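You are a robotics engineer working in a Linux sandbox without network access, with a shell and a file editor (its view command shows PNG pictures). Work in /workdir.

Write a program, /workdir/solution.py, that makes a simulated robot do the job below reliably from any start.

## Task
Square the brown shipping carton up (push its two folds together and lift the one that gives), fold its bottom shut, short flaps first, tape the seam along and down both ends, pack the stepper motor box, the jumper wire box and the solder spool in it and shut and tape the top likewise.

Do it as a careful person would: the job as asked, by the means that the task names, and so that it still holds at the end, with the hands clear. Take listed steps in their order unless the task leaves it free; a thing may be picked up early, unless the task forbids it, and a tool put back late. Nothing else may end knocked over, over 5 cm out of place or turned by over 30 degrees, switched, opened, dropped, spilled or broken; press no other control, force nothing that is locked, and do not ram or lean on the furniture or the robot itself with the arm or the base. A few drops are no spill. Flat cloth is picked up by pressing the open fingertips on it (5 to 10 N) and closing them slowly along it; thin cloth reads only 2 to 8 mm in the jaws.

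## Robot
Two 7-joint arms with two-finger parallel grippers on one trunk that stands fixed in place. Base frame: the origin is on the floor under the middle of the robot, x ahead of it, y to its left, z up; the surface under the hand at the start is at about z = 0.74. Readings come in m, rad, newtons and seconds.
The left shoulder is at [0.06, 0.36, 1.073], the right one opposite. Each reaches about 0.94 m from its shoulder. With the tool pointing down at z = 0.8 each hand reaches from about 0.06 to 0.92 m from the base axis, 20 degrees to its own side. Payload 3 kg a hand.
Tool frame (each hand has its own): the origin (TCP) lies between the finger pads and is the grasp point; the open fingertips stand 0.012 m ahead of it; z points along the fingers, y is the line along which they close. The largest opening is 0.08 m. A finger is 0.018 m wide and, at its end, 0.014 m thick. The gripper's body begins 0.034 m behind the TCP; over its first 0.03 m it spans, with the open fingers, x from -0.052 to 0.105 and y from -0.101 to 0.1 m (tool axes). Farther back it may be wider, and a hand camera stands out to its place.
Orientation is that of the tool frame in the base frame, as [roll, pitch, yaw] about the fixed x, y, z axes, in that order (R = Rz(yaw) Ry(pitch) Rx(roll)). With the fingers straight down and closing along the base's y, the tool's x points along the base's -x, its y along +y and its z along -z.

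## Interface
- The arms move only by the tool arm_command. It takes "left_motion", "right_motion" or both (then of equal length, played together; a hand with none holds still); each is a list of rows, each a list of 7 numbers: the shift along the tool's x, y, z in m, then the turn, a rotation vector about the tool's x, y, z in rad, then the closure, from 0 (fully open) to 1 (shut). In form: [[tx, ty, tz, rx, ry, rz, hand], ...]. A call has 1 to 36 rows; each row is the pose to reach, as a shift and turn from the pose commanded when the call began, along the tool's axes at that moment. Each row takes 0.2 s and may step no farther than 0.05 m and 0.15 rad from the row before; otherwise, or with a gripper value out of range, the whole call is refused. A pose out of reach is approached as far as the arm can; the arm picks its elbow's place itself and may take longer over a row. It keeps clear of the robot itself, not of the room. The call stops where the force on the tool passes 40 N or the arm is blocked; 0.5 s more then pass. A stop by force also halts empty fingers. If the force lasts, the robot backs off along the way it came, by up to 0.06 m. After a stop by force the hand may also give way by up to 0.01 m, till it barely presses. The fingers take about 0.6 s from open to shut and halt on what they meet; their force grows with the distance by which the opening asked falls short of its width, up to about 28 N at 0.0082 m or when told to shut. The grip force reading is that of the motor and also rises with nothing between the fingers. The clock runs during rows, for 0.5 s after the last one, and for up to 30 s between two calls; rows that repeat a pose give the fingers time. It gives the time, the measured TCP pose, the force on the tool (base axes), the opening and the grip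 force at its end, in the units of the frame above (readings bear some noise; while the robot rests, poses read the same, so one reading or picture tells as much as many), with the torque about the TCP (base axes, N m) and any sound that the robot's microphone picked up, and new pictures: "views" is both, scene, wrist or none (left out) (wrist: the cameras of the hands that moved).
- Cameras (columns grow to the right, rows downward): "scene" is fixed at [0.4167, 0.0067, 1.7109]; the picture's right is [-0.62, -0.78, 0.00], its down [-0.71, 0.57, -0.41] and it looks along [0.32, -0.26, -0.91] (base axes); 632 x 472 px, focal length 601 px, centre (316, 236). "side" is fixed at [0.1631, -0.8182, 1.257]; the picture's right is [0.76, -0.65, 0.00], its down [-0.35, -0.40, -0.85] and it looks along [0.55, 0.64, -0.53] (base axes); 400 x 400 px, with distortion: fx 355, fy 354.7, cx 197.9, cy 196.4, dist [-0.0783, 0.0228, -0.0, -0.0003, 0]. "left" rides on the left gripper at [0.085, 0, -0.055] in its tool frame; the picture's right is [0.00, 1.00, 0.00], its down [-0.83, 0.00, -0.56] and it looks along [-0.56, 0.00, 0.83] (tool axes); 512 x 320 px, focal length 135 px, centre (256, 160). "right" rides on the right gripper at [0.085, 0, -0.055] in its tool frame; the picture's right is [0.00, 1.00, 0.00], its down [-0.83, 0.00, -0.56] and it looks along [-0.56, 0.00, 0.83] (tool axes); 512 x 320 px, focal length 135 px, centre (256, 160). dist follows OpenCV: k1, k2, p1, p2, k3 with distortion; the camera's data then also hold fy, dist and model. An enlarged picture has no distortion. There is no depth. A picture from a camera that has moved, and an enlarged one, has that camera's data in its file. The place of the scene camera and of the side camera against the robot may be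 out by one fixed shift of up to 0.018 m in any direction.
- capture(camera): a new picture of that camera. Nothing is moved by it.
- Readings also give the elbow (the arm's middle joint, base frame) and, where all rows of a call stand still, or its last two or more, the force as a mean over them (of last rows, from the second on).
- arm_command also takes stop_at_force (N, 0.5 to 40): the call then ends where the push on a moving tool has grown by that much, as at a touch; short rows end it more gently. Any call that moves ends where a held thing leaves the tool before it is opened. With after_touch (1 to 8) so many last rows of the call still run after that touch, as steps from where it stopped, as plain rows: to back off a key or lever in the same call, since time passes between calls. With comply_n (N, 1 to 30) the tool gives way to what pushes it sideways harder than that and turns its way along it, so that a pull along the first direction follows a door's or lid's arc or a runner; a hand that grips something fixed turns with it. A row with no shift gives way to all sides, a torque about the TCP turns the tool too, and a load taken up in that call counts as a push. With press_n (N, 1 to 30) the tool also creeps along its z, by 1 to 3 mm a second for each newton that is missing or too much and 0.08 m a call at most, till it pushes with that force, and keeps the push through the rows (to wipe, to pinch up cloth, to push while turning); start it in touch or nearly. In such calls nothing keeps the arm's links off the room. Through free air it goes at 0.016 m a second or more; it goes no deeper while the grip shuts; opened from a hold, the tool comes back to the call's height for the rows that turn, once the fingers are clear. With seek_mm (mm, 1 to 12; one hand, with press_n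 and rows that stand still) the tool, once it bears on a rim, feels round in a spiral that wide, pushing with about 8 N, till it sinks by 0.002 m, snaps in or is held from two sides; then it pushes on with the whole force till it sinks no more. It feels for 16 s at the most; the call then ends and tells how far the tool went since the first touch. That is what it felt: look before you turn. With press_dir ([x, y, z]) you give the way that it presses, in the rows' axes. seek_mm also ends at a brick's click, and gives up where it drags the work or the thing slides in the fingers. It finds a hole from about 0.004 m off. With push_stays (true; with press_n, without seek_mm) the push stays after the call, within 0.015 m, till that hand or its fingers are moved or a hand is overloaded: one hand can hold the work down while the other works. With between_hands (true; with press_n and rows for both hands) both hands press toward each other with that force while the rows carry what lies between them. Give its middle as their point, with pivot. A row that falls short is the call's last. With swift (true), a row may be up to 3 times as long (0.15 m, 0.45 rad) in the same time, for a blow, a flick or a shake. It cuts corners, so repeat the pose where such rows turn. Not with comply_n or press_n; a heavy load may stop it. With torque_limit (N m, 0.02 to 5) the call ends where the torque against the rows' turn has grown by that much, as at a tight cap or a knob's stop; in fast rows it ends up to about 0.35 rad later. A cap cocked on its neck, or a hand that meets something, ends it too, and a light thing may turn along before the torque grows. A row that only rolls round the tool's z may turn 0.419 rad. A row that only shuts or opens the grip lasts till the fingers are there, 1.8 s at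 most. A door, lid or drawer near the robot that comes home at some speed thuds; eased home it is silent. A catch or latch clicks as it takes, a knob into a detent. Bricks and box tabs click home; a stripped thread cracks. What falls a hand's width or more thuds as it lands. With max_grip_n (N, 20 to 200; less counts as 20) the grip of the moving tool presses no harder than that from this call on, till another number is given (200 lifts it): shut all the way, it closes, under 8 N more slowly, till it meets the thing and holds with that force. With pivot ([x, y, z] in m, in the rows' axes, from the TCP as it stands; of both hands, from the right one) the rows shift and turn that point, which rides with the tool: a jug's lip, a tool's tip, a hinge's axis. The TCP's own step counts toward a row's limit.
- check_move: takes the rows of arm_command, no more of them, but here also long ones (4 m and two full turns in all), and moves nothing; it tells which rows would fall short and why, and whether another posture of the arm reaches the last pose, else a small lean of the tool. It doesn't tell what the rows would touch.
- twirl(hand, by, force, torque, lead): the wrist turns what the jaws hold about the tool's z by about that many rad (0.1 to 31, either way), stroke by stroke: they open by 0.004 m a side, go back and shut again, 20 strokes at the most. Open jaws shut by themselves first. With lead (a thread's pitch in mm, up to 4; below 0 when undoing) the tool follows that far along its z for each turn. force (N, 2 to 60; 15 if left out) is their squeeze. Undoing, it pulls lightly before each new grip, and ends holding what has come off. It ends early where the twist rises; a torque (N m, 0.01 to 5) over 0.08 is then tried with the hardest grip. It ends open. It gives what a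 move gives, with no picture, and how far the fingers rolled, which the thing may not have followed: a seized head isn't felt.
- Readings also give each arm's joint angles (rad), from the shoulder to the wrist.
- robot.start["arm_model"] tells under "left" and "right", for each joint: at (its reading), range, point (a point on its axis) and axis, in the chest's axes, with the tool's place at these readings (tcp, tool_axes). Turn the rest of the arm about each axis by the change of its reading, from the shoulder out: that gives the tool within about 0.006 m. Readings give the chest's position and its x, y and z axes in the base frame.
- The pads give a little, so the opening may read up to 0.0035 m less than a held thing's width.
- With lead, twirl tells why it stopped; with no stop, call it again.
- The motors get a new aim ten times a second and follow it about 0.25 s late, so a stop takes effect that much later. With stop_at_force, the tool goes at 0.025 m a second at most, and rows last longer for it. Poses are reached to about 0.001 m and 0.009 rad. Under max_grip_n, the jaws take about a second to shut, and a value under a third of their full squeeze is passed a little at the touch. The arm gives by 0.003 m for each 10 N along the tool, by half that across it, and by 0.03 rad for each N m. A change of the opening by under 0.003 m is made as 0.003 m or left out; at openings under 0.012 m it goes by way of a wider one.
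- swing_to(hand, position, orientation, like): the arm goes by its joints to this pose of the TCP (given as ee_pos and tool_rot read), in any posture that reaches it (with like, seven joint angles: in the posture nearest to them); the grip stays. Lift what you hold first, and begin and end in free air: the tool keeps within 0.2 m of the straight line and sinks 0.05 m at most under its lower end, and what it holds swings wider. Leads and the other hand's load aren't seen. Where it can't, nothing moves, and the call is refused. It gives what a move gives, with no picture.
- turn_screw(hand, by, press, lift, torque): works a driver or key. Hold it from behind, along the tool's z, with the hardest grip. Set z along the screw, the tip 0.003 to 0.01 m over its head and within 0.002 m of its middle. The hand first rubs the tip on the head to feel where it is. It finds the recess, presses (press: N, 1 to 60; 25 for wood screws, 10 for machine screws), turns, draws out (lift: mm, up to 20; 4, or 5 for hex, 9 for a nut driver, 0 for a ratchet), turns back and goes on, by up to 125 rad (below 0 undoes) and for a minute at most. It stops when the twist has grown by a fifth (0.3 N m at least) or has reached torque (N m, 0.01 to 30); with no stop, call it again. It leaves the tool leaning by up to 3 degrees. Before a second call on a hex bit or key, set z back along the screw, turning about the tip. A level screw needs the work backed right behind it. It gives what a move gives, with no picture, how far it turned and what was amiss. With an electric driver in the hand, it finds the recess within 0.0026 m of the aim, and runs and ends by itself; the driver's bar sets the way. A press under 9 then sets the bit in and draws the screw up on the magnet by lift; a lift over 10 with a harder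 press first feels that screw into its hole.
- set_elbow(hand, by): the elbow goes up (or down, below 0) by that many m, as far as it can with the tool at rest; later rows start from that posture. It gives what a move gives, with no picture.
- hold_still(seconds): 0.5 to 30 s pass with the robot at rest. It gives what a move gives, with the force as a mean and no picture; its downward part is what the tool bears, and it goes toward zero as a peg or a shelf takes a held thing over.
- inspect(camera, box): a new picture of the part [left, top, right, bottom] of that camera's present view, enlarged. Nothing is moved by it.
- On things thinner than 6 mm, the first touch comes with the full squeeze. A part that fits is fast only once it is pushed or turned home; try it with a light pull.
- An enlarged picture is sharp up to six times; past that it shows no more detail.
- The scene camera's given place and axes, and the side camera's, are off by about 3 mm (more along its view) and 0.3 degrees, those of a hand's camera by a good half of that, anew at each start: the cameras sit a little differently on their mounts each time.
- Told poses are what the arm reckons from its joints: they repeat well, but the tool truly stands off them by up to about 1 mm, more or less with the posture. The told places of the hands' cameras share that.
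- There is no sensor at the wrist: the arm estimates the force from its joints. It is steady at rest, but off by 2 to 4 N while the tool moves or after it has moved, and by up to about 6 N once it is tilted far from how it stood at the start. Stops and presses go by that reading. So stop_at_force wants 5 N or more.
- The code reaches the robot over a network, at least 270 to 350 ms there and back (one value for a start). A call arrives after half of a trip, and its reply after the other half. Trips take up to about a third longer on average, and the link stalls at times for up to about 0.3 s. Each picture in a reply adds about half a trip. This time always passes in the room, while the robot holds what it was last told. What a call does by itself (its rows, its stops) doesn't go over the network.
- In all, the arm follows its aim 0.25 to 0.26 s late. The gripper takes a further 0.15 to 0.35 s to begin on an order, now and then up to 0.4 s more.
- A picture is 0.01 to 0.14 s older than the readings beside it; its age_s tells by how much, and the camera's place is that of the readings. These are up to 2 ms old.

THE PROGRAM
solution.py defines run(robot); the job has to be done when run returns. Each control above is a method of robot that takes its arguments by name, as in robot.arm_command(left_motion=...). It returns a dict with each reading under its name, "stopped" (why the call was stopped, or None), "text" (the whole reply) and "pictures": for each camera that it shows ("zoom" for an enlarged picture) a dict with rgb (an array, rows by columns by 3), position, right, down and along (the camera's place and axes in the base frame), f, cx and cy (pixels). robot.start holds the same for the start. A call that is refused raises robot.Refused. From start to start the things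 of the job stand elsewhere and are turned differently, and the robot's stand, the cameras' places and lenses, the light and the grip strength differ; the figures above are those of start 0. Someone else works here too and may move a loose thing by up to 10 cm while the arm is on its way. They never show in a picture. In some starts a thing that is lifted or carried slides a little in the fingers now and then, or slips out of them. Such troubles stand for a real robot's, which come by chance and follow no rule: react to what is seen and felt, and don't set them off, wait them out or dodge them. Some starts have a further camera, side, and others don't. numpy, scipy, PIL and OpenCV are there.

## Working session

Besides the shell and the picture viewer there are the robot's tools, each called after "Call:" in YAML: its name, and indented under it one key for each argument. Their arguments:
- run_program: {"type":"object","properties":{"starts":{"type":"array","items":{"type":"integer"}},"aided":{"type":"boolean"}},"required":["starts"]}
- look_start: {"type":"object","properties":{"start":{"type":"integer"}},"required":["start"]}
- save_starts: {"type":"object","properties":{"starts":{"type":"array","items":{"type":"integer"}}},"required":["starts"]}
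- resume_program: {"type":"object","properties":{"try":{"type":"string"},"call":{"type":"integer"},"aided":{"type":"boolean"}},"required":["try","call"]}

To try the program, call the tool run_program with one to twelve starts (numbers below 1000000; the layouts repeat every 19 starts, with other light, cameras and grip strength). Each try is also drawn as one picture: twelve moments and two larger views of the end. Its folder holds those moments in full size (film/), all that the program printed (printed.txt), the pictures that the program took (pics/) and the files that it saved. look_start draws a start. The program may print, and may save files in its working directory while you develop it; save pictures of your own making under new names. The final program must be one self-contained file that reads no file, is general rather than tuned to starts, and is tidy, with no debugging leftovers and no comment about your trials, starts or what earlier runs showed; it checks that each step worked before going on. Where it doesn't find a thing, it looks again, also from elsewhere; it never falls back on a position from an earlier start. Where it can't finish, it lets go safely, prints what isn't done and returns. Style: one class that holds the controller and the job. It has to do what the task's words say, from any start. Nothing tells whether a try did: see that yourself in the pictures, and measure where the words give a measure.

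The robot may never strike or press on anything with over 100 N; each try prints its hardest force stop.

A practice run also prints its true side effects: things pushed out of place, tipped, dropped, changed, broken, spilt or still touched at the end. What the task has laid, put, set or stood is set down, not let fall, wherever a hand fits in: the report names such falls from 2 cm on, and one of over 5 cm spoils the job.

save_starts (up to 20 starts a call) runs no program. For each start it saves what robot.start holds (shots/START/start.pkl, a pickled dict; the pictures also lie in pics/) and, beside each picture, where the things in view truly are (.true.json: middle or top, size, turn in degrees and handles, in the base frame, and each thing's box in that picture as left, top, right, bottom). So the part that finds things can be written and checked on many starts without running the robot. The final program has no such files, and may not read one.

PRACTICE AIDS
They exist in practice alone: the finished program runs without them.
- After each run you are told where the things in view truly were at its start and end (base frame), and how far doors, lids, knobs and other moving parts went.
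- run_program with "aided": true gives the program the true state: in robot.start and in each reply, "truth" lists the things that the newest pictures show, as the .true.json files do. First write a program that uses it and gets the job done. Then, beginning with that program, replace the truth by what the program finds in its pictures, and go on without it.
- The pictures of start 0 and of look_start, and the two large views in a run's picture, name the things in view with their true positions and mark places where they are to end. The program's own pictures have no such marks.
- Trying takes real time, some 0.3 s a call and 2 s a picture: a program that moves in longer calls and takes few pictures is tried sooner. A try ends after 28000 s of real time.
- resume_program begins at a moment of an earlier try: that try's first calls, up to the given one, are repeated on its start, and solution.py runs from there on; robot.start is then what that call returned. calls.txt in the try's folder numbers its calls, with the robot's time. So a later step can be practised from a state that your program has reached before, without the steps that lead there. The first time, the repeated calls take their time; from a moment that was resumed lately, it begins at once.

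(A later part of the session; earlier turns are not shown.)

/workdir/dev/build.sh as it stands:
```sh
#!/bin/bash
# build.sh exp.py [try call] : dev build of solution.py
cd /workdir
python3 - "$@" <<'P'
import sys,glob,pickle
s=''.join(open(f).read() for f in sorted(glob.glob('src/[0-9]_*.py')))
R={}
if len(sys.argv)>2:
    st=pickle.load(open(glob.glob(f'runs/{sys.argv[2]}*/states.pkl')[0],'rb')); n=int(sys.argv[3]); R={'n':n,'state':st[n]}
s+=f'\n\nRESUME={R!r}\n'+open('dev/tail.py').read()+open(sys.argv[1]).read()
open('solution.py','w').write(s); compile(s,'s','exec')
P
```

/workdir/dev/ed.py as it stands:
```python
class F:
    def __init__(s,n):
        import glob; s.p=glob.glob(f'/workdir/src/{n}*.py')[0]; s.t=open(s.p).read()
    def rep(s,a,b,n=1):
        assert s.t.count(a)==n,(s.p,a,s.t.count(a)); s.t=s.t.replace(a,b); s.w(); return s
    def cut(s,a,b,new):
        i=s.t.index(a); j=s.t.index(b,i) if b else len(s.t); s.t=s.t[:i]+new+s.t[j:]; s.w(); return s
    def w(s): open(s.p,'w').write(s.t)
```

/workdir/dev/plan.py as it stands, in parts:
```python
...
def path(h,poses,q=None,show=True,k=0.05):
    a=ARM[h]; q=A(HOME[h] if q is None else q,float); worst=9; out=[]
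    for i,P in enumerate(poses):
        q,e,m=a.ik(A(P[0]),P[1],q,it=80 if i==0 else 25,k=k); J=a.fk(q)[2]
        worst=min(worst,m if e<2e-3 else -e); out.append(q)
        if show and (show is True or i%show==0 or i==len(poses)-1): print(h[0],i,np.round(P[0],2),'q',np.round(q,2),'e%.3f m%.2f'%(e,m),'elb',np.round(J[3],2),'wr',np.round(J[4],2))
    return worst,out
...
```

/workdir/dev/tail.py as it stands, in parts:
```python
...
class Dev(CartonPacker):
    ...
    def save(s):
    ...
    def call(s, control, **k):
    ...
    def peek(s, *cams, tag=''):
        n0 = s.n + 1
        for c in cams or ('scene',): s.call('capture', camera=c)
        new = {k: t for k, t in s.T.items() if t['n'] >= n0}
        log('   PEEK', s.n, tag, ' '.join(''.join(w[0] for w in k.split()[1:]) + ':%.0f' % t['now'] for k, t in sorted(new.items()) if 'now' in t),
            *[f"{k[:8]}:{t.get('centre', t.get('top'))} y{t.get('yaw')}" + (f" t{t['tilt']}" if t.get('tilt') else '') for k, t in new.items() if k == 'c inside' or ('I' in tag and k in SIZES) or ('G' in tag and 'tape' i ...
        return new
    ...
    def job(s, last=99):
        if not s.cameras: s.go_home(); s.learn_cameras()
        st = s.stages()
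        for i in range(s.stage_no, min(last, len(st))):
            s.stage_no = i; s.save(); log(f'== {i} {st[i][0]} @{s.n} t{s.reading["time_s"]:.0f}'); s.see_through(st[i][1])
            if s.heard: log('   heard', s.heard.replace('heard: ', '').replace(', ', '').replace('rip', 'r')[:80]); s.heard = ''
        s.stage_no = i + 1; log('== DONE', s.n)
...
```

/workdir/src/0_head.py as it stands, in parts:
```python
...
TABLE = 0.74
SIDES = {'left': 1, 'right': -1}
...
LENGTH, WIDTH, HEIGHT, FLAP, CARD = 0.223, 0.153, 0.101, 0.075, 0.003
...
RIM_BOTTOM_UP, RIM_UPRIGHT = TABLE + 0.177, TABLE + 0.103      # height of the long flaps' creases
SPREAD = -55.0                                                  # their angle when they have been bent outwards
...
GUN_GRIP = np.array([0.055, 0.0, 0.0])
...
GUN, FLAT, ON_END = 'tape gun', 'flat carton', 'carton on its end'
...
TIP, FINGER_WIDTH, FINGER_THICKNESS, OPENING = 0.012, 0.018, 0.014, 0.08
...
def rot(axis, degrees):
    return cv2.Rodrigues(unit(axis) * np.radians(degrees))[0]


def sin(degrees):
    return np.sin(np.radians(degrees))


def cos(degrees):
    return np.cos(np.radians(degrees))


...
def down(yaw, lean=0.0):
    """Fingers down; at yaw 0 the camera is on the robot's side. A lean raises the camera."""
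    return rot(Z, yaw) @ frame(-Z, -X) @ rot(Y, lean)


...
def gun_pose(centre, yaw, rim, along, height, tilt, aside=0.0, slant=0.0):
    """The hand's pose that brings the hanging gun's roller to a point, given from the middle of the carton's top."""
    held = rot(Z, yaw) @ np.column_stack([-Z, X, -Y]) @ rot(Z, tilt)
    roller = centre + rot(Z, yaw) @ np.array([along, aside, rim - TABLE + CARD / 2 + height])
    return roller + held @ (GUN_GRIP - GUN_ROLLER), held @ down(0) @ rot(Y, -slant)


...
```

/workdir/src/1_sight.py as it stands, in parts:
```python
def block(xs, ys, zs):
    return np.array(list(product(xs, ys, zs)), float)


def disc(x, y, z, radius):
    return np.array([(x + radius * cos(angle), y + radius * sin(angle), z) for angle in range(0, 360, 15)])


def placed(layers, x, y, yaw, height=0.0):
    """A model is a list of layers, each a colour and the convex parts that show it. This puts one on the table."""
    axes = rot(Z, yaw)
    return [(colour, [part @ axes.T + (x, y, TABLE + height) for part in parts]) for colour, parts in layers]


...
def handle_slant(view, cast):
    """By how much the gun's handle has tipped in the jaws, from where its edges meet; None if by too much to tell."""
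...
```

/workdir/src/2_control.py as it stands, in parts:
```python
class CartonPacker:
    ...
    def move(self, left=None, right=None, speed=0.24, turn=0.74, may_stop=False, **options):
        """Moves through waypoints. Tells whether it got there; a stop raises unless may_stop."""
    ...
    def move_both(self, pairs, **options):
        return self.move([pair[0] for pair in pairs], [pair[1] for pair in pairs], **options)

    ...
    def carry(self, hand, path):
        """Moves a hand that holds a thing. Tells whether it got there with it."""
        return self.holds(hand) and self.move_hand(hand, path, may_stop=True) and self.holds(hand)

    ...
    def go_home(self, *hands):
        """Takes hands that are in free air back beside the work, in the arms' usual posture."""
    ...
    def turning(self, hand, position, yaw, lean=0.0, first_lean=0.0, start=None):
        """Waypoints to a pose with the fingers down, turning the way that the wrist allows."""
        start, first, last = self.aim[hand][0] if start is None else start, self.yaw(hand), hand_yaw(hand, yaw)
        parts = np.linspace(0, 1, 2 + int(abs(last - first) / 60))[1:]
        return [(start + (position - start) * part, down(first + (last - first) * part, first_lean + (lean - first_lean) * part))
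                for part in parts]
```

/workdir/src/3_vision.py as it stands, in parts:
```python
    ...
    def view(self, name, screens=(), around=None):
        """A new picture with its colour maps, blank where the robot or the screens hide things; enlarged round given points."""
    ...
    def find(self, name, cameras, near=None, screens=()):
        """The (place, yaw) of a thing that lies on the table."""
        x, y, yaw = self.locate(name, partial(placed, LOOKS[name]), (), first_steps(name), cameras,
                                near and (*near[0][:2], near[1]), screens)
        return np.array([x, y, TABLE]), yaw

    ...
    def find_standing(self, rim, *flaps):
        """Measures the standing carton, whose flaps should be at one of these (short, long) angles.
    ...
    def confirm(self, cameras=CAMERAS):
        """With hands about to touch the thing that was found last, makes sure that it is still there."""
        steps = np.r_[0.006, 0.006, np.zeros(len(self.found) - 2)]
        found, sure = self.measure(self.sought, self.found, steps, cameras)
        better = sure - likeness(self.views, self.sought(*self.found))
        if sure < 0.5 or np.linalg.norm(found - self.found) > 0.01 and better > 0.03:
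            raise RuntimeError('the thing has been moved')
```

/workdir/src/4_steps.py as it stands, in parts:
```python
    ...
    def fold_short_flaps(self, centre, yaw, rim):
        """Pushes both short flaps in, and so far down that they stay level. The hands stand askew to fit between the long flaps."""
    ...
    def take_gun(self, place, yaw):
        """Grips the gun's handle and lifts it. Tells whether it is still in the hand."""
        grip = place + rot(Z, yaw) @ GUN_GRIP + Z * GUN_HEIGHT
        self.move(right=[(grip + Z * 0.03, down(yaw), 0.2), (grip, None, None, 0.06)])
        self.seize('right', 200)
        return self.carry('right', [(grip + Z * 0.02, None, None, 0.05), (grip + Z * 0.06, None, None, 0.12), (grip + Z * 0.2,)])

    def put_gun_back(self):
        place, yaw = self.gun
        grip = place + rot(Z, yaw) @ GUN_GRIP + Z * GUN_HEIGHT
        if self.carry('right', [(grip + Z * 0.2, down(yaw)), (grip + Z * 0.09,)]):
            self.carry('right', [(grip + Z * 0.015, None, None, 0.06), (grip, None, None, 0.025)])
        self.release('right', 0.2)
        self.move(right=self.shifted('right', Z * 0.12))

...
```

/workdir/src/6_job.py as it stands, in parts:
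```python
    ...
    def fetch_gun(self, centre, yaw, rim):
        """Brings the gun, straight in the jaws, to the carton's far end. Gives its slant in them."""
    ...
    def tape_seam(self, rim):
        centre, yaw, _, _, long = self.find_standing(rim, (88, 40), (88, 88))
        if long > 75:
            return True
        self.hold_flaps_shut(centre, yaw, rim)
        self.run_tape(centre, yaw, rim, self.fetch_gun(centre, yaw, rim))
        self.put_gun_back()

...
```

Call:
run_program:
  starts: [1,3,7]
  aided: true

```text
start 1: the program ran to its end; ended at 765 s after 458 calls; force stops 6, the hardest at 62 N; side effects: spares carton back top is still touched; spares carton front top is still touched; picture: runs/051_start1/film.png
truly, at the start (base frame, m): stepper motor box middle [0.751, -0.094, 0.764], turned 139.0 degrees; brown shipping carton inside top [0.529, -0.103, 0.818], turned 160.0 degrees; jumper wire box middle [0.696, 0.024, 0.755], turned 73.0 degrees; solder spool middle [0.505, 0.133, 0.755], turned -120.0 degrees; brown shipping carton left top flap middle [0.518, -0.237, 0.748], turned to 0.0 degrees (shut 90.0, open 0.0); brown shipping carton front top flap middle [0.484, -0.229, 0.742], turned to 0.0 degrees (shut 90.0, open 0.0); brown shipping carton left wall middle [0.547, -0.157, 0.748], turned to 2.0 degrees (shut 90.0, open 0.0); brown shipping carton back top flap middle [0.343, -0.178, 0.751], turned to 0.0 degrees (shut 90.0, open 0.0); brown shipping carton back bottom flap middle [0.402, -0.011, 0.751], turned to 0.0 degrees (shut 90.0, open 0.0); brown shipping carton front bottom flap middle [0.543, -0.061, 0.742], turned to 0.0 degrees (shut 90.0, open 0.0); brown shipping carton right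 top flap middle [0.311, -0.163, 0.744], turned to -0.0 degrees (shut 90.0, open 0.0); brown shipping carton left bottom flap middle [0.575, -0.077, 0.748], turned to 0.0 degrees (shut 90.0, open 0.0); brown shipping carton back wall middle [0.372, -0.095, 0.751], turned to 178.0 degrees (shut 90.0, open 0.0); red tape gun middle [0.636, -0.584, 0.769], turned 12.0 degrees; purple resistor block middle [0.612, 0.468, 0.765], turned -90.0 degrees; brown shipping carton right bottom flap middle [0.368, -0.003, 0.744], turned to -0.0 degrees (shut 90.0, open 0.0)
truly, at the end (base frame, m): brown shipping carton middle [0.558, 0.026, 0.792], turned 21.0 degrees; stepper motor box middle [0.597, -0.073, 0.798], turned -159.0 degrees; brown shipping carton inside top [0.585, -0.046, 0.748], turned 21.0 degrees; jumper wire box middle [0.585, -0.04, 0.759], turned -159.0 degrees; solder spool middle [0.576, -0.017, 0.789], turned -114.0 degrees; brown shipping carton front top flap middle [0.564, 0.011, 0.877], turned to 25.8 degrees (shut 90.0, open 0.0); brown shipping carton back top flap middle [0.607, -0.105, 0.879], turned to 20.6 degrees (shut 90.0, open 0.0); brown shipping carton back wall middle [0.612, -0.118, 0.792], turned to 89.7 degrees (shut 90.0, open 0.0); brown shipping carton right top flap middle [0.654, -0.019, 0.843], turned to 84.3 degrees (shut 90.0, open 0.0); brown shipping carton left top flap middle [0.516, -0.073, 0.844], turned to 82.7 degrees (shut 90.0, open 0.0); brown shipping carton front bottom flap middle [0.572, -0.01, 0.742], turned to 90.1 degrees (shut 90.0, open 0.0); brown shipping carton back bottom flap middle [0.598, -0.082, 0.742], turned to 90.1 degrees (shut 90.0, open 0.0); brown shipping carton right wall middle [0.689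, -0.006, 0.792], turned to 90.3 degrees (shut 90.0, open 0.0); brown shipping carton left wall middle [0.481, -0.086, 0.792], turned to 90.3 degrees (shut 90.0, open 0.0); brown shipping carton right bottom flap middle [0.654, -0.019, 0.746], turned to 89.8 degrees (shut 90.0, open 0.0); brown shipping carton left bottom flap middle [0.516, -0.072, 0.746], turned to 89.8 degrees (shut 90.0, open 0.0)
truly, parts that move: brown shipping carton left top flap turns from 90 (shut) to 0 (open) degrees: 0 at the start, 0 to 154.9 on the way, 82.7 at the end; brown shipping carton front top flap turns from 90 (shut) to 0 (open) degrees: 0 at the start, -110.1 to 25.8 on the way, 25.8 at the end; brown shipping carton left wall turns from 90 (shut) to 0 (open) degrees: 2 at the start, 2 to 131.4 on the way, 90.3 at the end; brown shipping carton back top flap turns from 90 (shut) to 0 (open) degrees: 0 at the start, -109.5 to 20.6 on the way, 20.6 at the end; brown shipping carton back bottom flap turns from 90 (shut) to 0 (open) degrees: 0 at the start, -4.2 to 90.3 on the way, 90.1 at the end; brown shipping carton front bottom flap turns from 90 (shut) to 0 (open) degrees: 0 at the start, -2.2 to 90.3 on the way, 90.1 at the end; brown shipping carton right top flap turns from 90 (shut) to 0 (open) degrees: -0 at the start, -0.1 to 159.3 on the way, 84.3 at the end; brown shipping carton left bottom flap turns from 90 (shut) to 0 (open) degrees: 0 at the start, 0 to 157.6 on the way, 89.8 at the end

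start 3: the program ran to its end; ended at 956 s after 542 calls; force stops 0; side effects: spares carton back bottom is still touched; spares carton front bottom is still touched; picture: runs/051_start3/film.png
truly, at the start (base frame, m): brown shipping carton middle [0.566, -0.166, 0.742], turned -85.0 degrees; stepper motor box middle [0.548, 0.082, 0.764], turned -117.0 degrees; brown shipping carton inside top [0.521, -0.17, 0.818], turned -85.0 degrees; jumper wire box middle [0.809, 0.116, 0.755], turned 179.0 degrees; solder spool middle [0.716, -0.063, 0.755], turned 126.0 degrees; brown shipping carton back bottom flap middle [0.489, -0.323, 0.751], turned to 0.0 degrees (shut 90.0, open 0.0); brown shipping carton right bottom flap middle [0.496, -0.358, 0.744], turned to -0.0 degrees (shut 90.0, open 0.0); brown shipping carton back wall middle [0.578, -0.316, 0.751], turned to 178.0 degrees (shut 90.0, open 0.0); brown shipping carton right wall middle [0.581, -0.351, 0.744], turned to 2.0 degrees (shut 90.0, open 0.0); purple resistor block middle [0.612, 0.368, 0.765], turned -90.0 degrees; brown shipping carton right top flap middle [0.665, -0.344, 0.744], turned to -0.0 degrees (shut 90.0, open 0.0); brown shipping carton back top flap middle [0.666, -0.309, 0.751], turned to 0.0 degrees (shut 90.0, open 0.0); blue resistor block middle [0.682, 0.368, 0.765], turned -90.0 degrees; transistor block middle [0.612, 0.42, 0.766], turned -90.0 degrees; brown shipping carton front bottom flap middle [0.477, -0.174, 0.742], turned to 0.0 degrees (shut 90.0, open 0.0); capacitor block middle [0.682, 0.42, 0.766], turned -90.0 degrees
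truly, at the end (base frame, m): brown shipping carton middle [0.55, 0.05, 0.866], turned -162.0 degrees; stepper motor box middle [0.74, 0.071, 0.764], turned 135.0 degrees; brown shipping carton inside top [0.574, -0.023, 0.911], turned -162.0 degrees; jumper wire box middle [0.779, 0.201, 0.755], turned 90.0 degrees; solder spool middle [0.681, 0.211, 0.755], turned -98.0 degrees; brown shipping carton right bottom flap middle [0.503, -0.047, 0.913], turned to 90.0 degrees (shut 90.0, open 0.0); brown shipping carton right wall middle [0.466, -0.058, 0.866], turned to 88.6 degrees (shut 90.0, open 0.0); brown shipping carton back bottom flap middle [0.583, -0.061, 0.917], turned to 90.3 degrees (shut 90.0, open 0.0); brown shipping carton front bottom flap middle [0.562, 0.014, 0.917], turned to 90.3 degrees (shut 90.0, open 0.0); brown shipping carton back wall middle [0.594, -0.097, 0.866], turned to 91.4 degrees (shut 90.0, open 0.0); red tape gun middle [0.664, -0.703, 0.769], turned 35.0 degrees; brown shipping carton left bottom flap middle [0.642, 0.0, 0.913], turned to 90.0 degrees (shut 90.0, open 0.0); brown shipping carton right top flap middle [0.466, -0.058, 0.782], turned to -0.0 degrees (shut 90.0, open 0.0); brown shipping carton back top flap middle [0.594, -0.096, 0.778], turned to 1.1 degrees (shut 90.0, open 0.0); brown shipping carton left wall middle [0.679, 0.011, 0.866], turned to 88.6 degrees (shut 90.0, open 0.0); brown shipping carton left top flap middle [0.679, 0.011, 0.782], turned to 0.0 degrees (shut 90.0, open 0.0)
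truly, parts that move: brown shipping carton back bottom flap turns from 90 (shut) to 0 (open) degrees: 0 at the start, -2.2 to 90.3 on the way, 90.3 at the end; brown shipping carton right bottom flap turns from 90 (shut) to 0 (open) degrees: -0 at the start, -0.3 to 158.4 on the way, 90 at the end; brown shipping carton back wall turns from 90 (shut) to 0 (open) degrees: 178 at the start, 49.4 to 178 on the way, 91.4 at the end; brown shipping carton right wall turns from 90 (shut) to 0 (open) degrees: 2 at the start, 2 to 130.6 on the way, 88.6 at the end; brown shipping carton right top flap turns from 90 (shut) to 0 (open) degrees: -0 at the start, -0 to -0 on the way, -0 at the end; brown shipping carton back top flap turns from 90 (shut) to 0 (open) degrees: 0 at the start, -0.1 to 2.1 on the way, 1.1 at the end; brown shipping carton front bottom flap turns from 90 (shut) to 0 (open) degrees: 0 at the start, -2 to 90.3 on the way, 90.3 at the end; brown shipping carton left bottom flap turns from 90 (shut) to 0 (open) degrees: 0 at the start, 0 to 158.6 on the way, 90 at the end

start 7: the program ran to its end; ended at 888 s after 513 calls; force stops 1, the hardest at 40 N; side effects: spares carton back bottom is still touched; spares carton front bottom is still touched; picture: runs/051_start7/film.png
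truly, at the start (base frame, m): stepper motor box middle [0.702, 0.068, 0.764], turned -51.0 degrees; brown shipping carton inside top [0.697, -0.068, 0.818], turned -153.0 degrees; jumper wire box middle [0.709, 0.192, 0.755], turned 134.0 degrees; solder spool middle [0.86, 0.143, 0.755], turned 130.0 degrees; brown shipping carton back wall middle [0.583, -0.176, 0.751], turned to 178.0 degrees (shut 90.0, open 0.0); brown shipping carton back top flap middle [0.623, -0.255, 0.751], turned to 0.0 degrees (shut 90.0, open 0.0); brown shipping carton back bottom flap middle [0.543, -0.096, 0.751], turned to 0.0 degrees (shut 90.0, open 0.0); brown shipping carton right bottom flap middle [0.514, -0.116, 0.744], turned to -0.0 degrees (shut 90.0, open 0.0); brown shipping carton front top flap middle [0.757, -0.187, 0.742], turned to 0.0 degrees (shut 90.0, open 0.0); brown shipping carton left wall middle [0.748, -0.092, 0.748], turned to 2.0 degrees (shut 90.0, open 0.0); brown shipping carton front bottom flap middle [0.677, -0.029, 0.742], turned to 0.0 degrees (shut 90.0, open 0.0); brown shipping carton left top flap middle [0.787, -0.168, 0.748], turned to 0.0 degrees (shut 90.0, open 0.0); brown shipping carton left bottom flap middle [0.71, -0.016, 0.748], turned to 0.0 degrees (shut 90.0, open 0.0); purple resistor block middle [0.662, 0.518, 0.765], turned -90.0 degrees; blue resistor block middle [0.732, 0.518, 0.765], turned -90.0 degrees; red tape gun middle [0.739, -0.514, 0.769], turned 13.0 degrees
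truly, at the end (base frame, m): brown shipping carton middle [0.559, 0.02, 0.866], turned -158.0 degrees; stepper motor box middle [0.775, 0.099, 0.764], turned -15.0 degrees; brown shipping carton inside top [0.588, -0.051, 0.911], turned -158.0 degrees; jumper wire box middle [0.709, 0.192, 0.755], turned 134.0 degrees; solder spool middle [0.86, 0.143, 0.755], turned 130.0 degrees; brown shipping carton right bottom flap middle [0.517, -0.081, 0.913], turned to 90.0 degrees (shut 90.0, open 0.0); brown shipping carton back bottom flap middle [0.596, -0.089, 0.917], turned to 90.2 degrees (shut 90.0, open 0.0); brown shipping carton front bottom flap middle [0.574, -0.015, 0.917], turned to 90.3 degrees (shut 90.0, open 0.0); brown shipping carton back wall middle [0.611, -0.125, 0.866], turned to 92.6 degrees (shut 90.0, open 0.0); red tape gun middle [0.744, -0.521, 0.769], turned 13.0 degrees; brown shipping carton left bottom flap middle [0.653, -0.023, 0.913], turned to 90.0 degrees (shut 90.0, open 0.0); brown shipping carton back top flap middle [0.61, -0.124, 0.778], turned to 1.6 degrees (shut 90.0, open 0.0); brown shipping carton left wall middle [0.689, -0.011, 0.866], turned to 87.4 degrees (shut 90.0, open 0.0); brown shipping carton left top flap middle [0.689, -0.011, 0.782], turned to 0.0 degrees (shut 90.0, open 0.0)
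truly, parts that move: brown shipping carton back wall turns from 90 (shut) to 0 (open) degrees: 178 at the start, 48.6 to 178 on the way, 92.6 at the end; brown shipping carton back top flap turns from 90 (shut) to 0 (open) degrees: 0 at the start, 0 to 2.2 on the way, 1.6 at the end; brown shipping carton back bottom flap turns from 90 (shut) to 0 (open) degrees: 0 at the start, -5.7 to 90.3 on the way, 90.2 at the end; brown shipping carton right bottom flap turns from 90 (shut) to 0 (open) degrees: -0 at the start, -0.1 to 159 on the way, 90 at the end; brown shipping carton front top flap turns from 90 (shut) to 0 (open) degrees: 0 at the start, -0.5 to 1.7 on the way, 1.7 at the end; brown shipping carton left wall turns from 90 (shut) to 0 (open) degrees: 2 at the start, 2 to 131.4 on the way, 87.4 at the end; brown shipping carton front bottom flap turns from 90 (shut) to 0 (open) degrees: 0 at the start, -1.6 to 90.3 on the way, 90.3 at the end; brown shipping carton left top flap turns from 90 (shut) to 0 (open) degrees: 0 at the start, 0 to 0 on the way, 0 at the end
```

```bash
cd /workdir; python3 dev/brief.py 051 | cut -c1-190 | head -90
```

```text
##### 051_start1
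[0]@6 t4
   m11 alig s q97 (0.449,-0.117,-19) d8 flat car err(6,4,0.5)
   m52 loca l q92 (0.773,0.200,-360) d1 jumper w err(-5,0,0.9)
   m80 loca l q92 (0.773,0.200,-360) d1 jumper w err(-5,0,0.8)
   m96 loca l q93 (0.773,0.200,-360) d1 jumper w err(-5,-0,0.8) [1]@132 t223 [2]@151 t252 [3]@169 t283 [4]@186 t314 [5]@203 t339
   s214 scene q0 
   heard rrrrrrrrrrsnap [6]@244 t423 [7]@273 t469 [8]@289 t494
   m298 loca sl q76 (0.741,0.068,-312) d5 stepper  err(2,-1,2.6) [9]@315 t533 [10]@339 t566 [11]@361 t599 [12]@378 t633
!! (stopped in row 2 (left hand): the force on the tool passed its limit at 53 N (the readings are from after 
  #388 t649 fold_long_fl |l e[0,0,0] F[-3,3,-1] |r e[0,0,0] F[2,-4,1] stopped in row 2 (left hand):  at 53 N
!! (stopped in row 2 (left hand): the force on the tool passed its limit at 59 N (the readings are from after 
  #402 t673 fold_long_fl |l e[0,0,0] F[-4,2,-1] |r e[0,0,0] F[2,-2,0] stopped in row 2 (left hand):  at 59 N
!! (stopped in row 3 (left hand): the force on the tool passed its limit at 62 N (the readings are from after 
  #416 t696 fold_long_fl |l e[0,0,0] F[-3,-1,1] |r e[0,0,0] F[3,-2,0] stopped in row 3 (left hand):  at 62 N
!! (stopped in row 2 (left hand): the force on the tool passed its limit at 52 N (the readings are from after 
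  #430 t720 fold_long_fl |l e[0,0,0] F[-5,1,0] |r e[0,0,0] F[2,-3,1] stopped in row 2 (left hand):  at 52 N
!! (stopped in row 3 (left hand): the force on the tool passed its limit at 53 N (the readings are from after 
  #444 t742 fold_long_fl |l e[0,0,0] F[0,1,-1] |r e[0,0,0] F[1,-2,1] stopped in row 3 (left hand):  at 53 N
!! (stopped in row 3 (left hand): the force on the tool passed its limit at 46 N (the readings are from after 
RuntimeError: it failed again and again
  #458 t764 fold_long_fl |l e[0,0,0] F[0,-1,-1] |r e[0,0,0] F[2,-2,0] stopped in row 3 (left hand):  at 46 N
##### 051_start3
[0]@6 t5 [1]@130 t204 [2]@149 t233 [3]@167 t264 [4]@184 t294 [5]@201 t319
   s212 scene q0 
  #220 t346 carry |r e[0,0,0] F[-2,0,-3] gap22.0 right hand out of reach, approached as far as the arm can: row 8 (row 8: the arm is stretched; short by 0.032 m and 0.14
  #231 t368 carry |r e[0,0,0] F[-1,0,-3] gap22.0 right hand out of reach, approached as far as the arm can: row 8 (row 8: the arm is stretched; short by 0.032 m and 0.14
  #242 t388 carry |r e[0,0,0] F[-2,1,-3] gap22.0 right hand out of reach, approached as far as the arm can: row 7 (row 7: the arm is stretched; short by 0.006 m and 0.01
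  #253 t409 carry |r e[0,0,0] F[-2,1,-2] gap22.0 right hand out of reach, approached as far as the arm can: row 8 (row 8: the arm is stretched; short by 0.032 m and 0.14
!! the tape gun does not stay straight in the fingers.
  #277 t452 carry |r e[0,0,0] F[-2,0,-2] gap22.0 right hand out of reach, approached as far as the arm can: row 8 (row 8: the arm is stretched; short by 0.029 m and 0.12
  #288 t472 carry |r e[0,0,0] F[-1,0,-4] gap22.0 right hand out of reach, approached as far as the arm can: row 8 (row 8: the arm is stretched; short by 0.029 m and 0.12
  #299 t493 carry |r e[0,0,0] F[-2,0,-4] gap22.0 right hand out of reach, approached as far as the arm can: row 8 (row 8: the arm is stretched; short by 0.032 m and 0.14
  #310 t514 carry |r e[0,0,0] F[-2,0,-4] gap22.0 right hand out of reach, approached as far as the arm can: row 8 (row 8: the arm is stretched; short by 0.03 m and 0.122
!! the tape gun does not stay straight in the fingers.
  #334 t558 carry |r e[0,0,0] F[-2,0,-2] gap22.0 right hand out of reach, approached as far as the arm can: row 8 (row 8: the arm is stretched; short by 0.028 m and 0.12
  #345 t578 carry |r e[0,0,0] F[-2,1,-4] gap22.0 right hand out of reach, approached as far as the arm can: row 8 (row 8: the arm is stretched; short by 0.022 m and 0.08
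  #356 t599 carry |r e[0,0,0] F[-2,0,-3] gap22.0 right hand out of reach, approached as far as the arm can: row 8 (row 8: the arm is stretched; short by 0.028 m and 0.12
  #367 t620 carry |r e[0,0,0] F[-2,0,-3] gap22.0 right hand out of reach, approached as far as the arm can: row 8 (row 8: the arm is stretched; short by 0.022 m and 0.08
!! the tape gun does not stay straight in the fingers.
  #391 t664 carry |r e[0,0,0] F[-2,0,-4] gap22.0 right hand out of reach, approached as far as the arm can: row 8 (row 8: the arm is stretched; short by 0.022 m and 0.08
  #402 t684 carry |r e[0,0,0] F[-3,0,-3] gap22.0 right hand out of reach, approached as far as the arm can: row 8 (row 8: the arm is stretched; short by 0.027 m and 0.12
  #413 t705 carry |r e[0,0,0] F[-1,0,-3] gap22.0 right hand out of reach, approached as far as the arm can: row 8 (row 8: the arm is stretched; short by 0.022 m and 0.08
  #424 t726 carry |r e[0,0,0] F[-3,-1,-3] gap22.0 right hand out of reach, approached as far as the arm can: row 8 (row 8: the arm is stretched; short by 0.011 m and 0.05
!! the tape gun does not stay straight in the fingers.
  #448 t772 carry |r e[0,0,0] F[-2,-1,-3] gap22.0 right hand out of reach, approached as far as the arm can: row 8 (row 8: the arm is stretched; short by 0.009 m and 0.03
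  #459 t794 carry |r e[0,0,0] F[-2,0,-2] gap22.0 right hand out of reach, approached as far as the arm can: row 9 (row 9: the arm is stretched; short by 0.021 m and 0.10
  #470 t817 carry |r e[0,0,0] F[-2,0,-3] gap22.0 right hand out of reach, approached as far as the arm can: row 9 (row 9: the arm is stretched; short by 0.032 m and 0.14
  #481 t838 carry |r e[0,0,0] F[-1,0,-4] gap22.0 right hand out of reach, approached as far as the arm can: row 8 (row 8: the arm is stretched; short by 0.011 m and 0.05
!! the tape gun does not stay straight in the fingers.
  #505 t884 carry |r e[0,0,0] F[-2,0,-3] gap22.0 right hand out of reach, approached as far as the arm can: row 9 (row 9: the arm is stretched; short by 0.032 m and 0.14
  #516 t905 carry |r e[0,0,0] F[-2,1,-3] gap22.0 right hand out of reach, approached as far as the arm can: row 8 (row 8: the arm is stretched; short by 0.009 m and 0.03
  #527 t925 carry |r e[0,0,0] F[-2,-1,-2] gap22.0 right hand out of reach, approached as far as the arm can: row 8 (row 8: the arm is stretched; short by 0.011 m and 0.05
  #538 t946 carry |r e[0,0,0] F[-2,0,-3] gap22.0 right hand out of reach, approached as far as the arm can: row 8 (row 8: the arm is stretched; short by 0.011 m and 0.05
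!! the tape gun does not stay straight in the fingers.
RuntimeError: it failed again and again
##### 051_start7
[0]@6 t5
   m11 alig s q96 (0.645,-0.136,27) d10 flat car err(-5,5,0.4)
   m34 alig s q97 (0.655,-0.142,27) d1 flat car err(5,-0,0.4) [1]@85 t126
   m104 loca slr q84 (0.582,-0.041,89,-1,-1,-1) d2 standing err(3,-1,-0.6) T bw:91 [2]@104 t156
   m107 loca slr q85 (0.582,-0.041,89,-1,-1,-0) d0 standing err(3,-1,-0.6) T bw:91
   m122 loca slr q85 (0.583,-0.040,24,2,-2,-1) d3 standing err(4,-2,0.8) T bw:91 [3]@122 t187 [4]@139 t217 [5]@156 t242
   m170 loca r q26 (0.830,-0.608,105) d11 tape gun err(179,-56,91.5)
   m177 loca r q24 (0.826,-0.607,103) d12 tape gun err(175,-55,89.8)
   m184 loca r q24 (0.830,-0.604,105) d13 tape gun err(179,-52,92.1)
   m194 loca r q29 (0.828,-0.612,103) d10 tape gun err(176,-60,90.0)
   m201 loca r q26 (0.826,-0.612,101) d7 tape gun err(174,-60,88.4)
   m208 loca r q24 (0.828,-0.605,104) d13 tape gun err(176,-53,90.9)
   m215 loca r q26 (0.824,-0.610,102) d11 tape gun err(172,-58,88.7)
!! (stopped in row 15 (right hand): the force on the tool passed its limit at 40 N (the readings are from afte
  #221 t350 take_gun |r e[0,0,0] F[-1,-1,3] stopped in row 15 (right hand):  at 40 N
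   m237 loca r q22 (0.828,-0.602,105) d15 tape gun err(176,-49,92.2)
   m244 loca r q89 (0.657,-0.553,13) d5 tape gun err(5,0,0.3)
  #248 t399 carry |r e[0,0,0] F[0,0,-3] gap22.0 right hand out of reach, approached as far as the arm can: row 7 (row 7: the arm is stretched; short by 0.012 m and 0.08
   m253 loca r q90 (0.658,-0.554,14) d2 tape gun err(5,0,0.8)
   m255 loca r q89 (0.659,-0.554,13) d0 tape gun err(6,0,0.5)
  #259 t419 carry |r e[0,0,0] F[0,0,-3] gap22.0 right hand out of reach, approached as far as the arm can: row 7 (row 7: the arm is stretched; short by 0.013 m and 0.07
   m264 loca r q90 (0.657,-0.554,14) d2 tape gun err(5,0,0.6)
   m266 loca r q89 (0.657,-0.554,13) d0 tape gun err(5,0,0.3)
  #270 t439 carry |r e[0,0,0] F[0,0,-2] gap22.0 right hand out of reach, approached as far as the arm can: row 7 (row 7: the arm is stretched; short by 0.014 m and 0.08
   m275 loca r q89 (0.659,-0.555,14) d3 tape gun err(5,-0,0.6)
   m277 loca r q89 (0.660,-0.555,14) d0 tape gun err(6,0,0.7)
  #281 t459 carry |r e[0,0,0] F[1,-1,-2] gap22.0 right hand out of reach, approached as far as the arm can: row 7 (row 7: the arm is stretched; short by 0.016 m and 0.10
!! the tape gun does not stay straight in the fingers.
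   m301 loca r q89 (0.659,-0.554,14) d5 tape gun err(6,1,0.7)
  #305 t503 carry |r e[0,0,0] F[1,0,-3] gap22.0 right hand out of reach, approached as far as the arm can: row 7 (row 7: the arm is stretched; short by 0.015 m and 0.10
   m310 loca r q90 (0.658,-0.556,14) d1 tape gun err(5,0,-0.3)
   m312 loca r q89 (0.658,-0.556,14) d0 tape gun err(5,0,-0.2)
  #316 t525 carry |r e[0,0,0] F[-1,0,-3] gap22.0 right hand out of reach, approached as far as the arm can: row 7 (row 7: the arm is stretched; short by 0.016 m and 0.10
```

```bash
cd /workdir; sed -n '/== 5/,/#221/p' runs/051_start7/log.txt | grep -E "^   [ms]|^#" | sed -n '4,16p;34,42p' | cut -c1-120; python3 - <<'P'
from PIL import Image
import glob
W=Image.new('RGB',(1200,500))
r='runs/051_start7/'
for k,n in enumerate(('m170','m174','m219')):
    f=glob.glob(r+n+'.jpg')
    if f: W.paste(Image.open(f[0]),(400*k,0))
W.paste(Image.open(r+'m122.jpg'),(0,250)); W.save('tmp/a.png')
P
ls runs/051_start7/m2[01]*
```

```text
#164 t251 hold_flaps_s |l e[0,0,0] F[0,-1,1]
#165 t254 hold_flaps_s |l e[1,-1,6] F[0,0,14]
#166 t255 locate |r e[0,0,0] F[0,-1,0]
   s167 scene q99 (0.790,-0.632,83) tape gun
   m168 loca r q98 (0.820,-0.615,100) d35 tape gun
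#169 t259 fetch_gun |r e[0,0,-1] F[0,0,0]
   m170 loca r q26 (0.830,-0.608,105) d11 tape gun err(179,-56,91.5)
#171 t262 go_home |r e[1,0,0] F[0,0,0]
#172 t266 go_home |r e[1,1,0] F[0,-1,0]
#173 t267 locate |r e[1,1,0] F[0,-1,0]
   s174 scene q99 (0.790,-0.632,83) tape gun
   m175 loca r q98 (0.818,-0.616,99) d32 tape gun
#176 t271 fetch_gun |r e[0,0,0] F[1,0,0]
   m194 loca r q29 (0.828,-0.612,103) d10 tape gun err(176,-60,90.0)
#195 t303 go_home |r e[0,0,0] F[0,-1,0]
#196 t307 go_home |r e[0,1,0] F[-1,1,2]
#197 t308 locate |r e[0,1,0] F[-1,1,2]
   s198 scene q99 (0.790,-0.632,83) tape gun
   m199 loca r q98 (0.820,-0.615,100) d34 tape gun
#200 t312 fetch_gun |r e[1,1,1] F[0,1,0]
   m201 loca r q26 (0.826,-0.612,101) d7 tape gun err(174,-60,88.4)
#202 t316 go_home |r e[0,0,0] F[0,0,0]
runs/051_start7/m201.jpg
runs/051_start7/m206.jpg
runs/051_start7/m208.jpg
runs/051_start7/m213.jpg
runs/051_start7/m215.jpg
```

View /workdir/tmp/a.png

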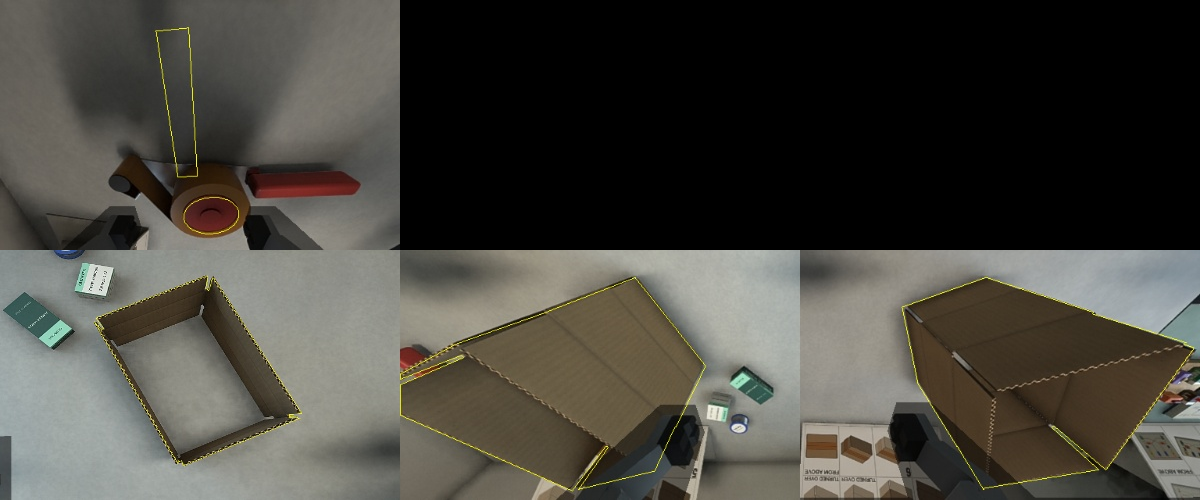

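```bash
cd /workdir; python3 - <<'P'
import sys; sys.path.insert(0,'dev')
from ed import F
f=F('1')
f.rep("""    GUN: [('red', [block((-0.06, 0.066), (-0.0115, 0.0115), (0.012, 0.044)), disc(0.128, 0.027, 0.055, 0.037)])]}""",
"""    GUN: [('red', [block((-0.06, 0.066), (-0.0115, 0.0115), (0.012, 0.044))]), ('red', [disc(0.128, 0.027, 0.055, 0.037)])]}""")
f.cut("    half = np.array([LENGTH + CARD","    return placed([('brown', [part + np.outer",'''    half = np.array([LENGTH, WIDTH]) / 2
    parts = [block((-half[0], half[0]), (-half[1], half[1]), [0])] * (rim == RIM_UPRIGHT)
    for side, (axis, angle, hinge) in product((-1, 1), ((0, short, rim - CARD), (1, long, rim))):
        faces, width = half[axis] + np.array([-CARD, CARD]) / 2, half[1 - axis] + CARD / 2
        wall = block(side * faces, (-width, width), (0, hinge - TABLE))
        flap = np.array([(side * (face - reach * sin(angle)), end * (width - CARD), hinge - TABLE + reach * cos(angle))
                         for face, reach, end in product(faces, (0, FLAP), (-1, 1))])
        parts += [part[:, [axis, 1 - axis, 2]] for part in (wall, flap)]
''')
f=F('0')
f.rep("GUN_HEIGHT, ROLLER","GUN_WAY = np.array([0.5, -0.52, 0.96])                          # where the hand has room to turn it\nGUN_HEIGHT, ROLLER")
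f=F('4')
f.rep("(grip + Z * 0.06, None, None, 0.12), (grip + Z * 0.2,)])","(grip + Z * 0.09, None, None, 0.12), (GUN_WAY,)])")
f.rep("[(grip + Z * 0.2, down(yaw)), (grip + Z * 0.09,)]","[(GUN_WAY, down(yaw)), (grip + Z * 0.09,)]")
f.cut("    def fold_short_flaps(","    def on_long_flaps",'''    def fold_short_flaps(self, centre, yaw, rim, hold=10, deep=(0.029, -0.036, -3)):
        """Pushes both short flaps in, and so far down that they stay level. The hands stand askew to fit between the long flaps."""
        def hands(inward, height, lean=6):
            poses = []
            for side in SIDES.values():
                tool = rot(Z, yaw) @ rot(Y, side * lean) @ rot(X, -side * 9) @ down(-38 - side * 90)
                tips = np.array([side * (LENGTH / 2 - inward), -side * 0.012, rim - TABLE - CARD + height])
                poses.append((centre + rot(Z, yaw) @ tips - tool @ Z * TIP, tool, 1))
            return poses

        self.move(**{hand: self.turning(hand, pose[0], yaw - 38 - SIDES[hand] * 90, -10) + [pose] * 5
                     for hand, pose in zip(SIDES, hands(-0.04, 0.14))})
        self.confirm()
        self.move_both([hands(-0.04, 0.05)], speed=0.12)
        self.move_both([hands(-0.02, 0.05), hands(0.01, 0.045), hands(0.036, 0.035), hands(0.039, 0)], speed=0.06)
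        self.move_both([hands(0.039, -0.022), hands(0.034, -0.032, 2), hands(*deep)], speed=0.03, turn=0.15)
        self.call('hold_still', seconds=hold)
        self.peek('scene')
        self.move_both([hands(0.039, -0.02), hands(0.036, 0.02), hands(0.02, 0.12)], speed=0.15)

''')
f=F('6')
f.cut("    def fetch_gun(","    def tape_seam(",'''    def fetch_gun(self, centre, yaw, rim):
        """Brings the gun, straight in the jaws, to the carton's side. Gives its slant in them."""
        seen = self.gun
        for _ in range(6):
            rough = self.find(GUN, ['right'], seen)
            self.move(right=(rough[0] + rot(Z, rough[1]) @ GUN_GRIP + Z * 0.13, down(rough[1]), 0))
            seen = self.find(GUN, ['right'], rough)
            if np.linalg.norm(seen[0] + rot(Z, seen[1]) @ GUN_GRIP + Z * 0.13 - self.aim['right'][0]) > 0.02:
                continue
            self.gun = self.gun or seen
            if self.take_gun(*seen) and self.carry('right', [gun_pose(centre, yaw, rim, 0, 0.05, 0, aside=-0.25)]):
                slant = handle_slant(self.view('right'), self.cameras['right']['cast'])
                if slant is not None and abs(slant) < 8:
                    return slant
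            self.put_gun_back()
        raise RuntimeError('the tape gun does not stay straight in the fingers')

''')
P
cat tmp/f1.py | head -30; cat > dev/e21.py <<'E'
def main(b):
    b.go_home()
    for hold, deep in ((0.5, (0.029, -0.036, -3)), (15, (0.029, -0.036, -3)), (0.5, (0.026, -0.036, -5))):
        c, yaw, *_ = b.find_standing(RIM_UPRIGHT, (0, SPREAD), (88, SPREAD))
        b.fold_short_flaps(c, yaw, RIM_UPRIGHT, hold, deep); b.go_home(); b.peek('scene')
    b.stage_no = 12; b.job()
E
dev/build.sh dev/e21.py 051_start1 361
```

```text
import sys; sys.path.insert(0,'/workdir/dev')
from fake import *
ns=load(); globals().update({k:v for k,v in ns.items() if k[0]!='_'})
for x,y,a in eval(sys.argv[1]):
  print('---',x,y,a); S=ns['STATION']=np.array([x,y,.74]); ns['STATION_YAW']=a
  r=Fake(ns); b=CartonPacker(r)
  def do(tag,f,*a,home=True):
    f(*a)
    if home: b.go_home()
    r.report(tag)
  do('swivel',b.swivel,S,90,RIM_BOTTOM_UP)
  for b.LEAN in(10,): do(f'short{b.LEAN}',b.fold_short_flaps,S,a,RIM_BOTTOM_UP)
  for rim,first in((RIM_BOTTOM_UP,0),(RIM_UPRIGHT,-50)):
    do('long',b.fold_long_flaps,S,a,rim,first)
    do('hold',b.hold_flaps_shut,S,a,rim,home=False)
    H=np.array([.6,-.6,.769]); b.take_gun(H,2); r.reset(); do('tape',b.run_tape,S,a,rim,home=False); b.put_gun_back(H,2); b.go_home(); r.reset()
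  do('flip2a',b.roll_over,S+Z*.126,a,.078,Z*0,S+Z*.113,a,.182,15,home=False)
  do('flip2b',b.roll_over,S+Z*.113,a,.078,Z*0.01-X*.03,S+Z*.0535,a,.14,15)
  do('spread',b.spread_long_flaps,S,a,RIM_UPRIGHT)
  b.take_item(JUMPER,np.array([.8,.2,.74]),-110,25);r.reset(); do('in',b.lower_into,JUMPER,S,a,-.02,.005,25)
```

Call:
resume_program:
  try: "051_start1"
  call: 361
  aided: true

```text
start 1: the program ran to its end; ended at 813 s after 106 calls; force stops 0; side effects: none; picture: runs/052_start1/film.png
truly, at the start (base frame, m): stepper motor box middle [0.751, -0.094, 0.764], turned 139.0 degrees; brown shipping carton inside top [0.529, -0.103, 0.818], turned 160.0 degrees; jumper wire box middle [0.696, 0.024, 0.755], turned 73.0 degrees; solder spool middle [0.505, 0.133, 0.755], turned -120.0 degrees; brown shipping carton left top flap middle [0.518, -0.237, 0.748], turned to 0.0 degrees (shut 90.0, open 0.0); brown shipping carton front top flap middle [0.484, -0.229, 0.742], turned to 0.0 degrees (shut 90.0, open 0.0); brown shipping carton left wall middle [0.547, -0.157, 0.748], turned to 2.0 degrees (shut 90.0, open 0.0); brown shipping carton back top flap middle [0.343, -0.178, 0.751], turned to 0.0 degrees (shut 90.0, open 0.0); brown shipping carton back bottom flap middle [0.402, -0.011, 0.751], turned to 0.0 degrees (shut 90.0, open 0.0); brown shipping carton front bottom flap middle [0.543, -0.061, 0.742], turned to 0.0 degrees (shut 90.0, open 0.0); brown shipping carton right top flap middle [0.311, -0.163, 0.744], turned to -0.0 degrees (shut 90.0, open 0.0); brown shipping carton left bottom flap middle [0.575, -0.077, 0.748], turned to 0.0 degrees (shut 90.0, open 0.0); brown shipping carton back wall middle [0.372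, -0.095, 0.751], turned to 178.0 degrees (shut 90.0, open 0.0); red tape gun middle [0.636, -0.584, 0.769], turned 12.0 degrees; purple resistor block middle [0.612, 0.468, 0.765], turned -90.0 degrees; brown shipping carton right bottom flap middle [0.368, -0.003, 0.744], turned to -0.0 degrees (shut 90.0, open 0.0)
truly, at the end (base frame, m): brown shipping carton middle [0.551, 0.031, 0.792], turned 23.0 degrees; stepper motor box middle [0.596, -0.066, 0.797], turned -157.0 degrees; brown shipping carton inside top [0.582, -0.04, 0.748], turned 23.0 degrees; jumper wire box middle [0.582, -0.034, 0.758], turned -157.0 degrees; solder spool middle [0.572, -0.011, 0.788], turned -112.0 degrees; brown shipping carton left top flap middle [0.514, -0.069, 0.835], turned to 96.4 degrees (shut 90.0, open 0.0); brown shipping carton front top flap middle [0.566, -0.004, 0.843], turned to 90.7 degrees (shut 90.0, open 0.0); brown shipping carton back top flap middle [0.597, -0.075, 0.843], turned to 90.7 degrees (shut 90.0, open 0.0); brown shipping carton left wall middle [0.479, -0.084, 0.792], turned to 89.8 degrees (shut 90.0, open 0.0); brown shipping carton back wall middle [0.612, -0.11, 0.792], turned to 90.2 degrees (shut 90.0, open 0.0); brown shipping carton right top flap middle [0.65, -0.01, 0.833], turned to 99.1 degrees (shut 90.0, open 0.0); purple resistor block middle [0.612, 0.468, 0.765], turned -90.0 degrees; brown shipping carton left bottom flap middle [0.514, -0.069, 0.745], turned to 89.7 degrees (shut 90.0, open 0.0); brown shipping carton front bottom flap middle [0.566, -0.004, 0.742], turned to 90.0 degrees (shut 90.0, open 0.0); transistor block middle [0.612, 0.52, 0.766], turned -90.0 degrees; blue resistor block middle [0.682, 0.468, 0.765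], turned -90.0 degrees
truly, parts that move: brown shipping carton left top flap turns from 90 (shut) to 0 (open) degrees: 0 at the start, 0 to 159.6 on the way, 96.4 at the end; brown shipping carton front top flap turns from 90 (shut) to 0 (open) degrees: 0 at the start, -110.1 to 90.7 on the way, 90.7 at the end; brown shipping carton left wall turns from 90 (shut) to 0 (open) degrees: 2 at the start, 2 to 131.4 on the way, 89.8 at the end; brown shipping carton back top flap turns from 90 (shut) to 0 (open) degrees: 0 at the start, -109.5 to 90.8 on the way, 90.7 at the end; brown shipping carton back bottom flap turns from 90 (shut) to 0 (open) degrees: 0 at the start, -4.2 to 90.3 on the way, 90 at the end; brown shipping carton front bottom flap turns from 90 (shut) to 0 (open) degrees: 0 at the start, -2.2 to 90.3 on the way, 90 at the end; brown shipping carton right top flap turns from 90 (shut) to 0 (open) degrees: -0 at the start, -0.1 to 163.9 on the way, 99.1 at the end; brown shipping carton left bottom flap turns from 90 (shut) to 0 (open) degrees: 0 at the start, 0 to 157.6 on the way, 89.7 at the end
```

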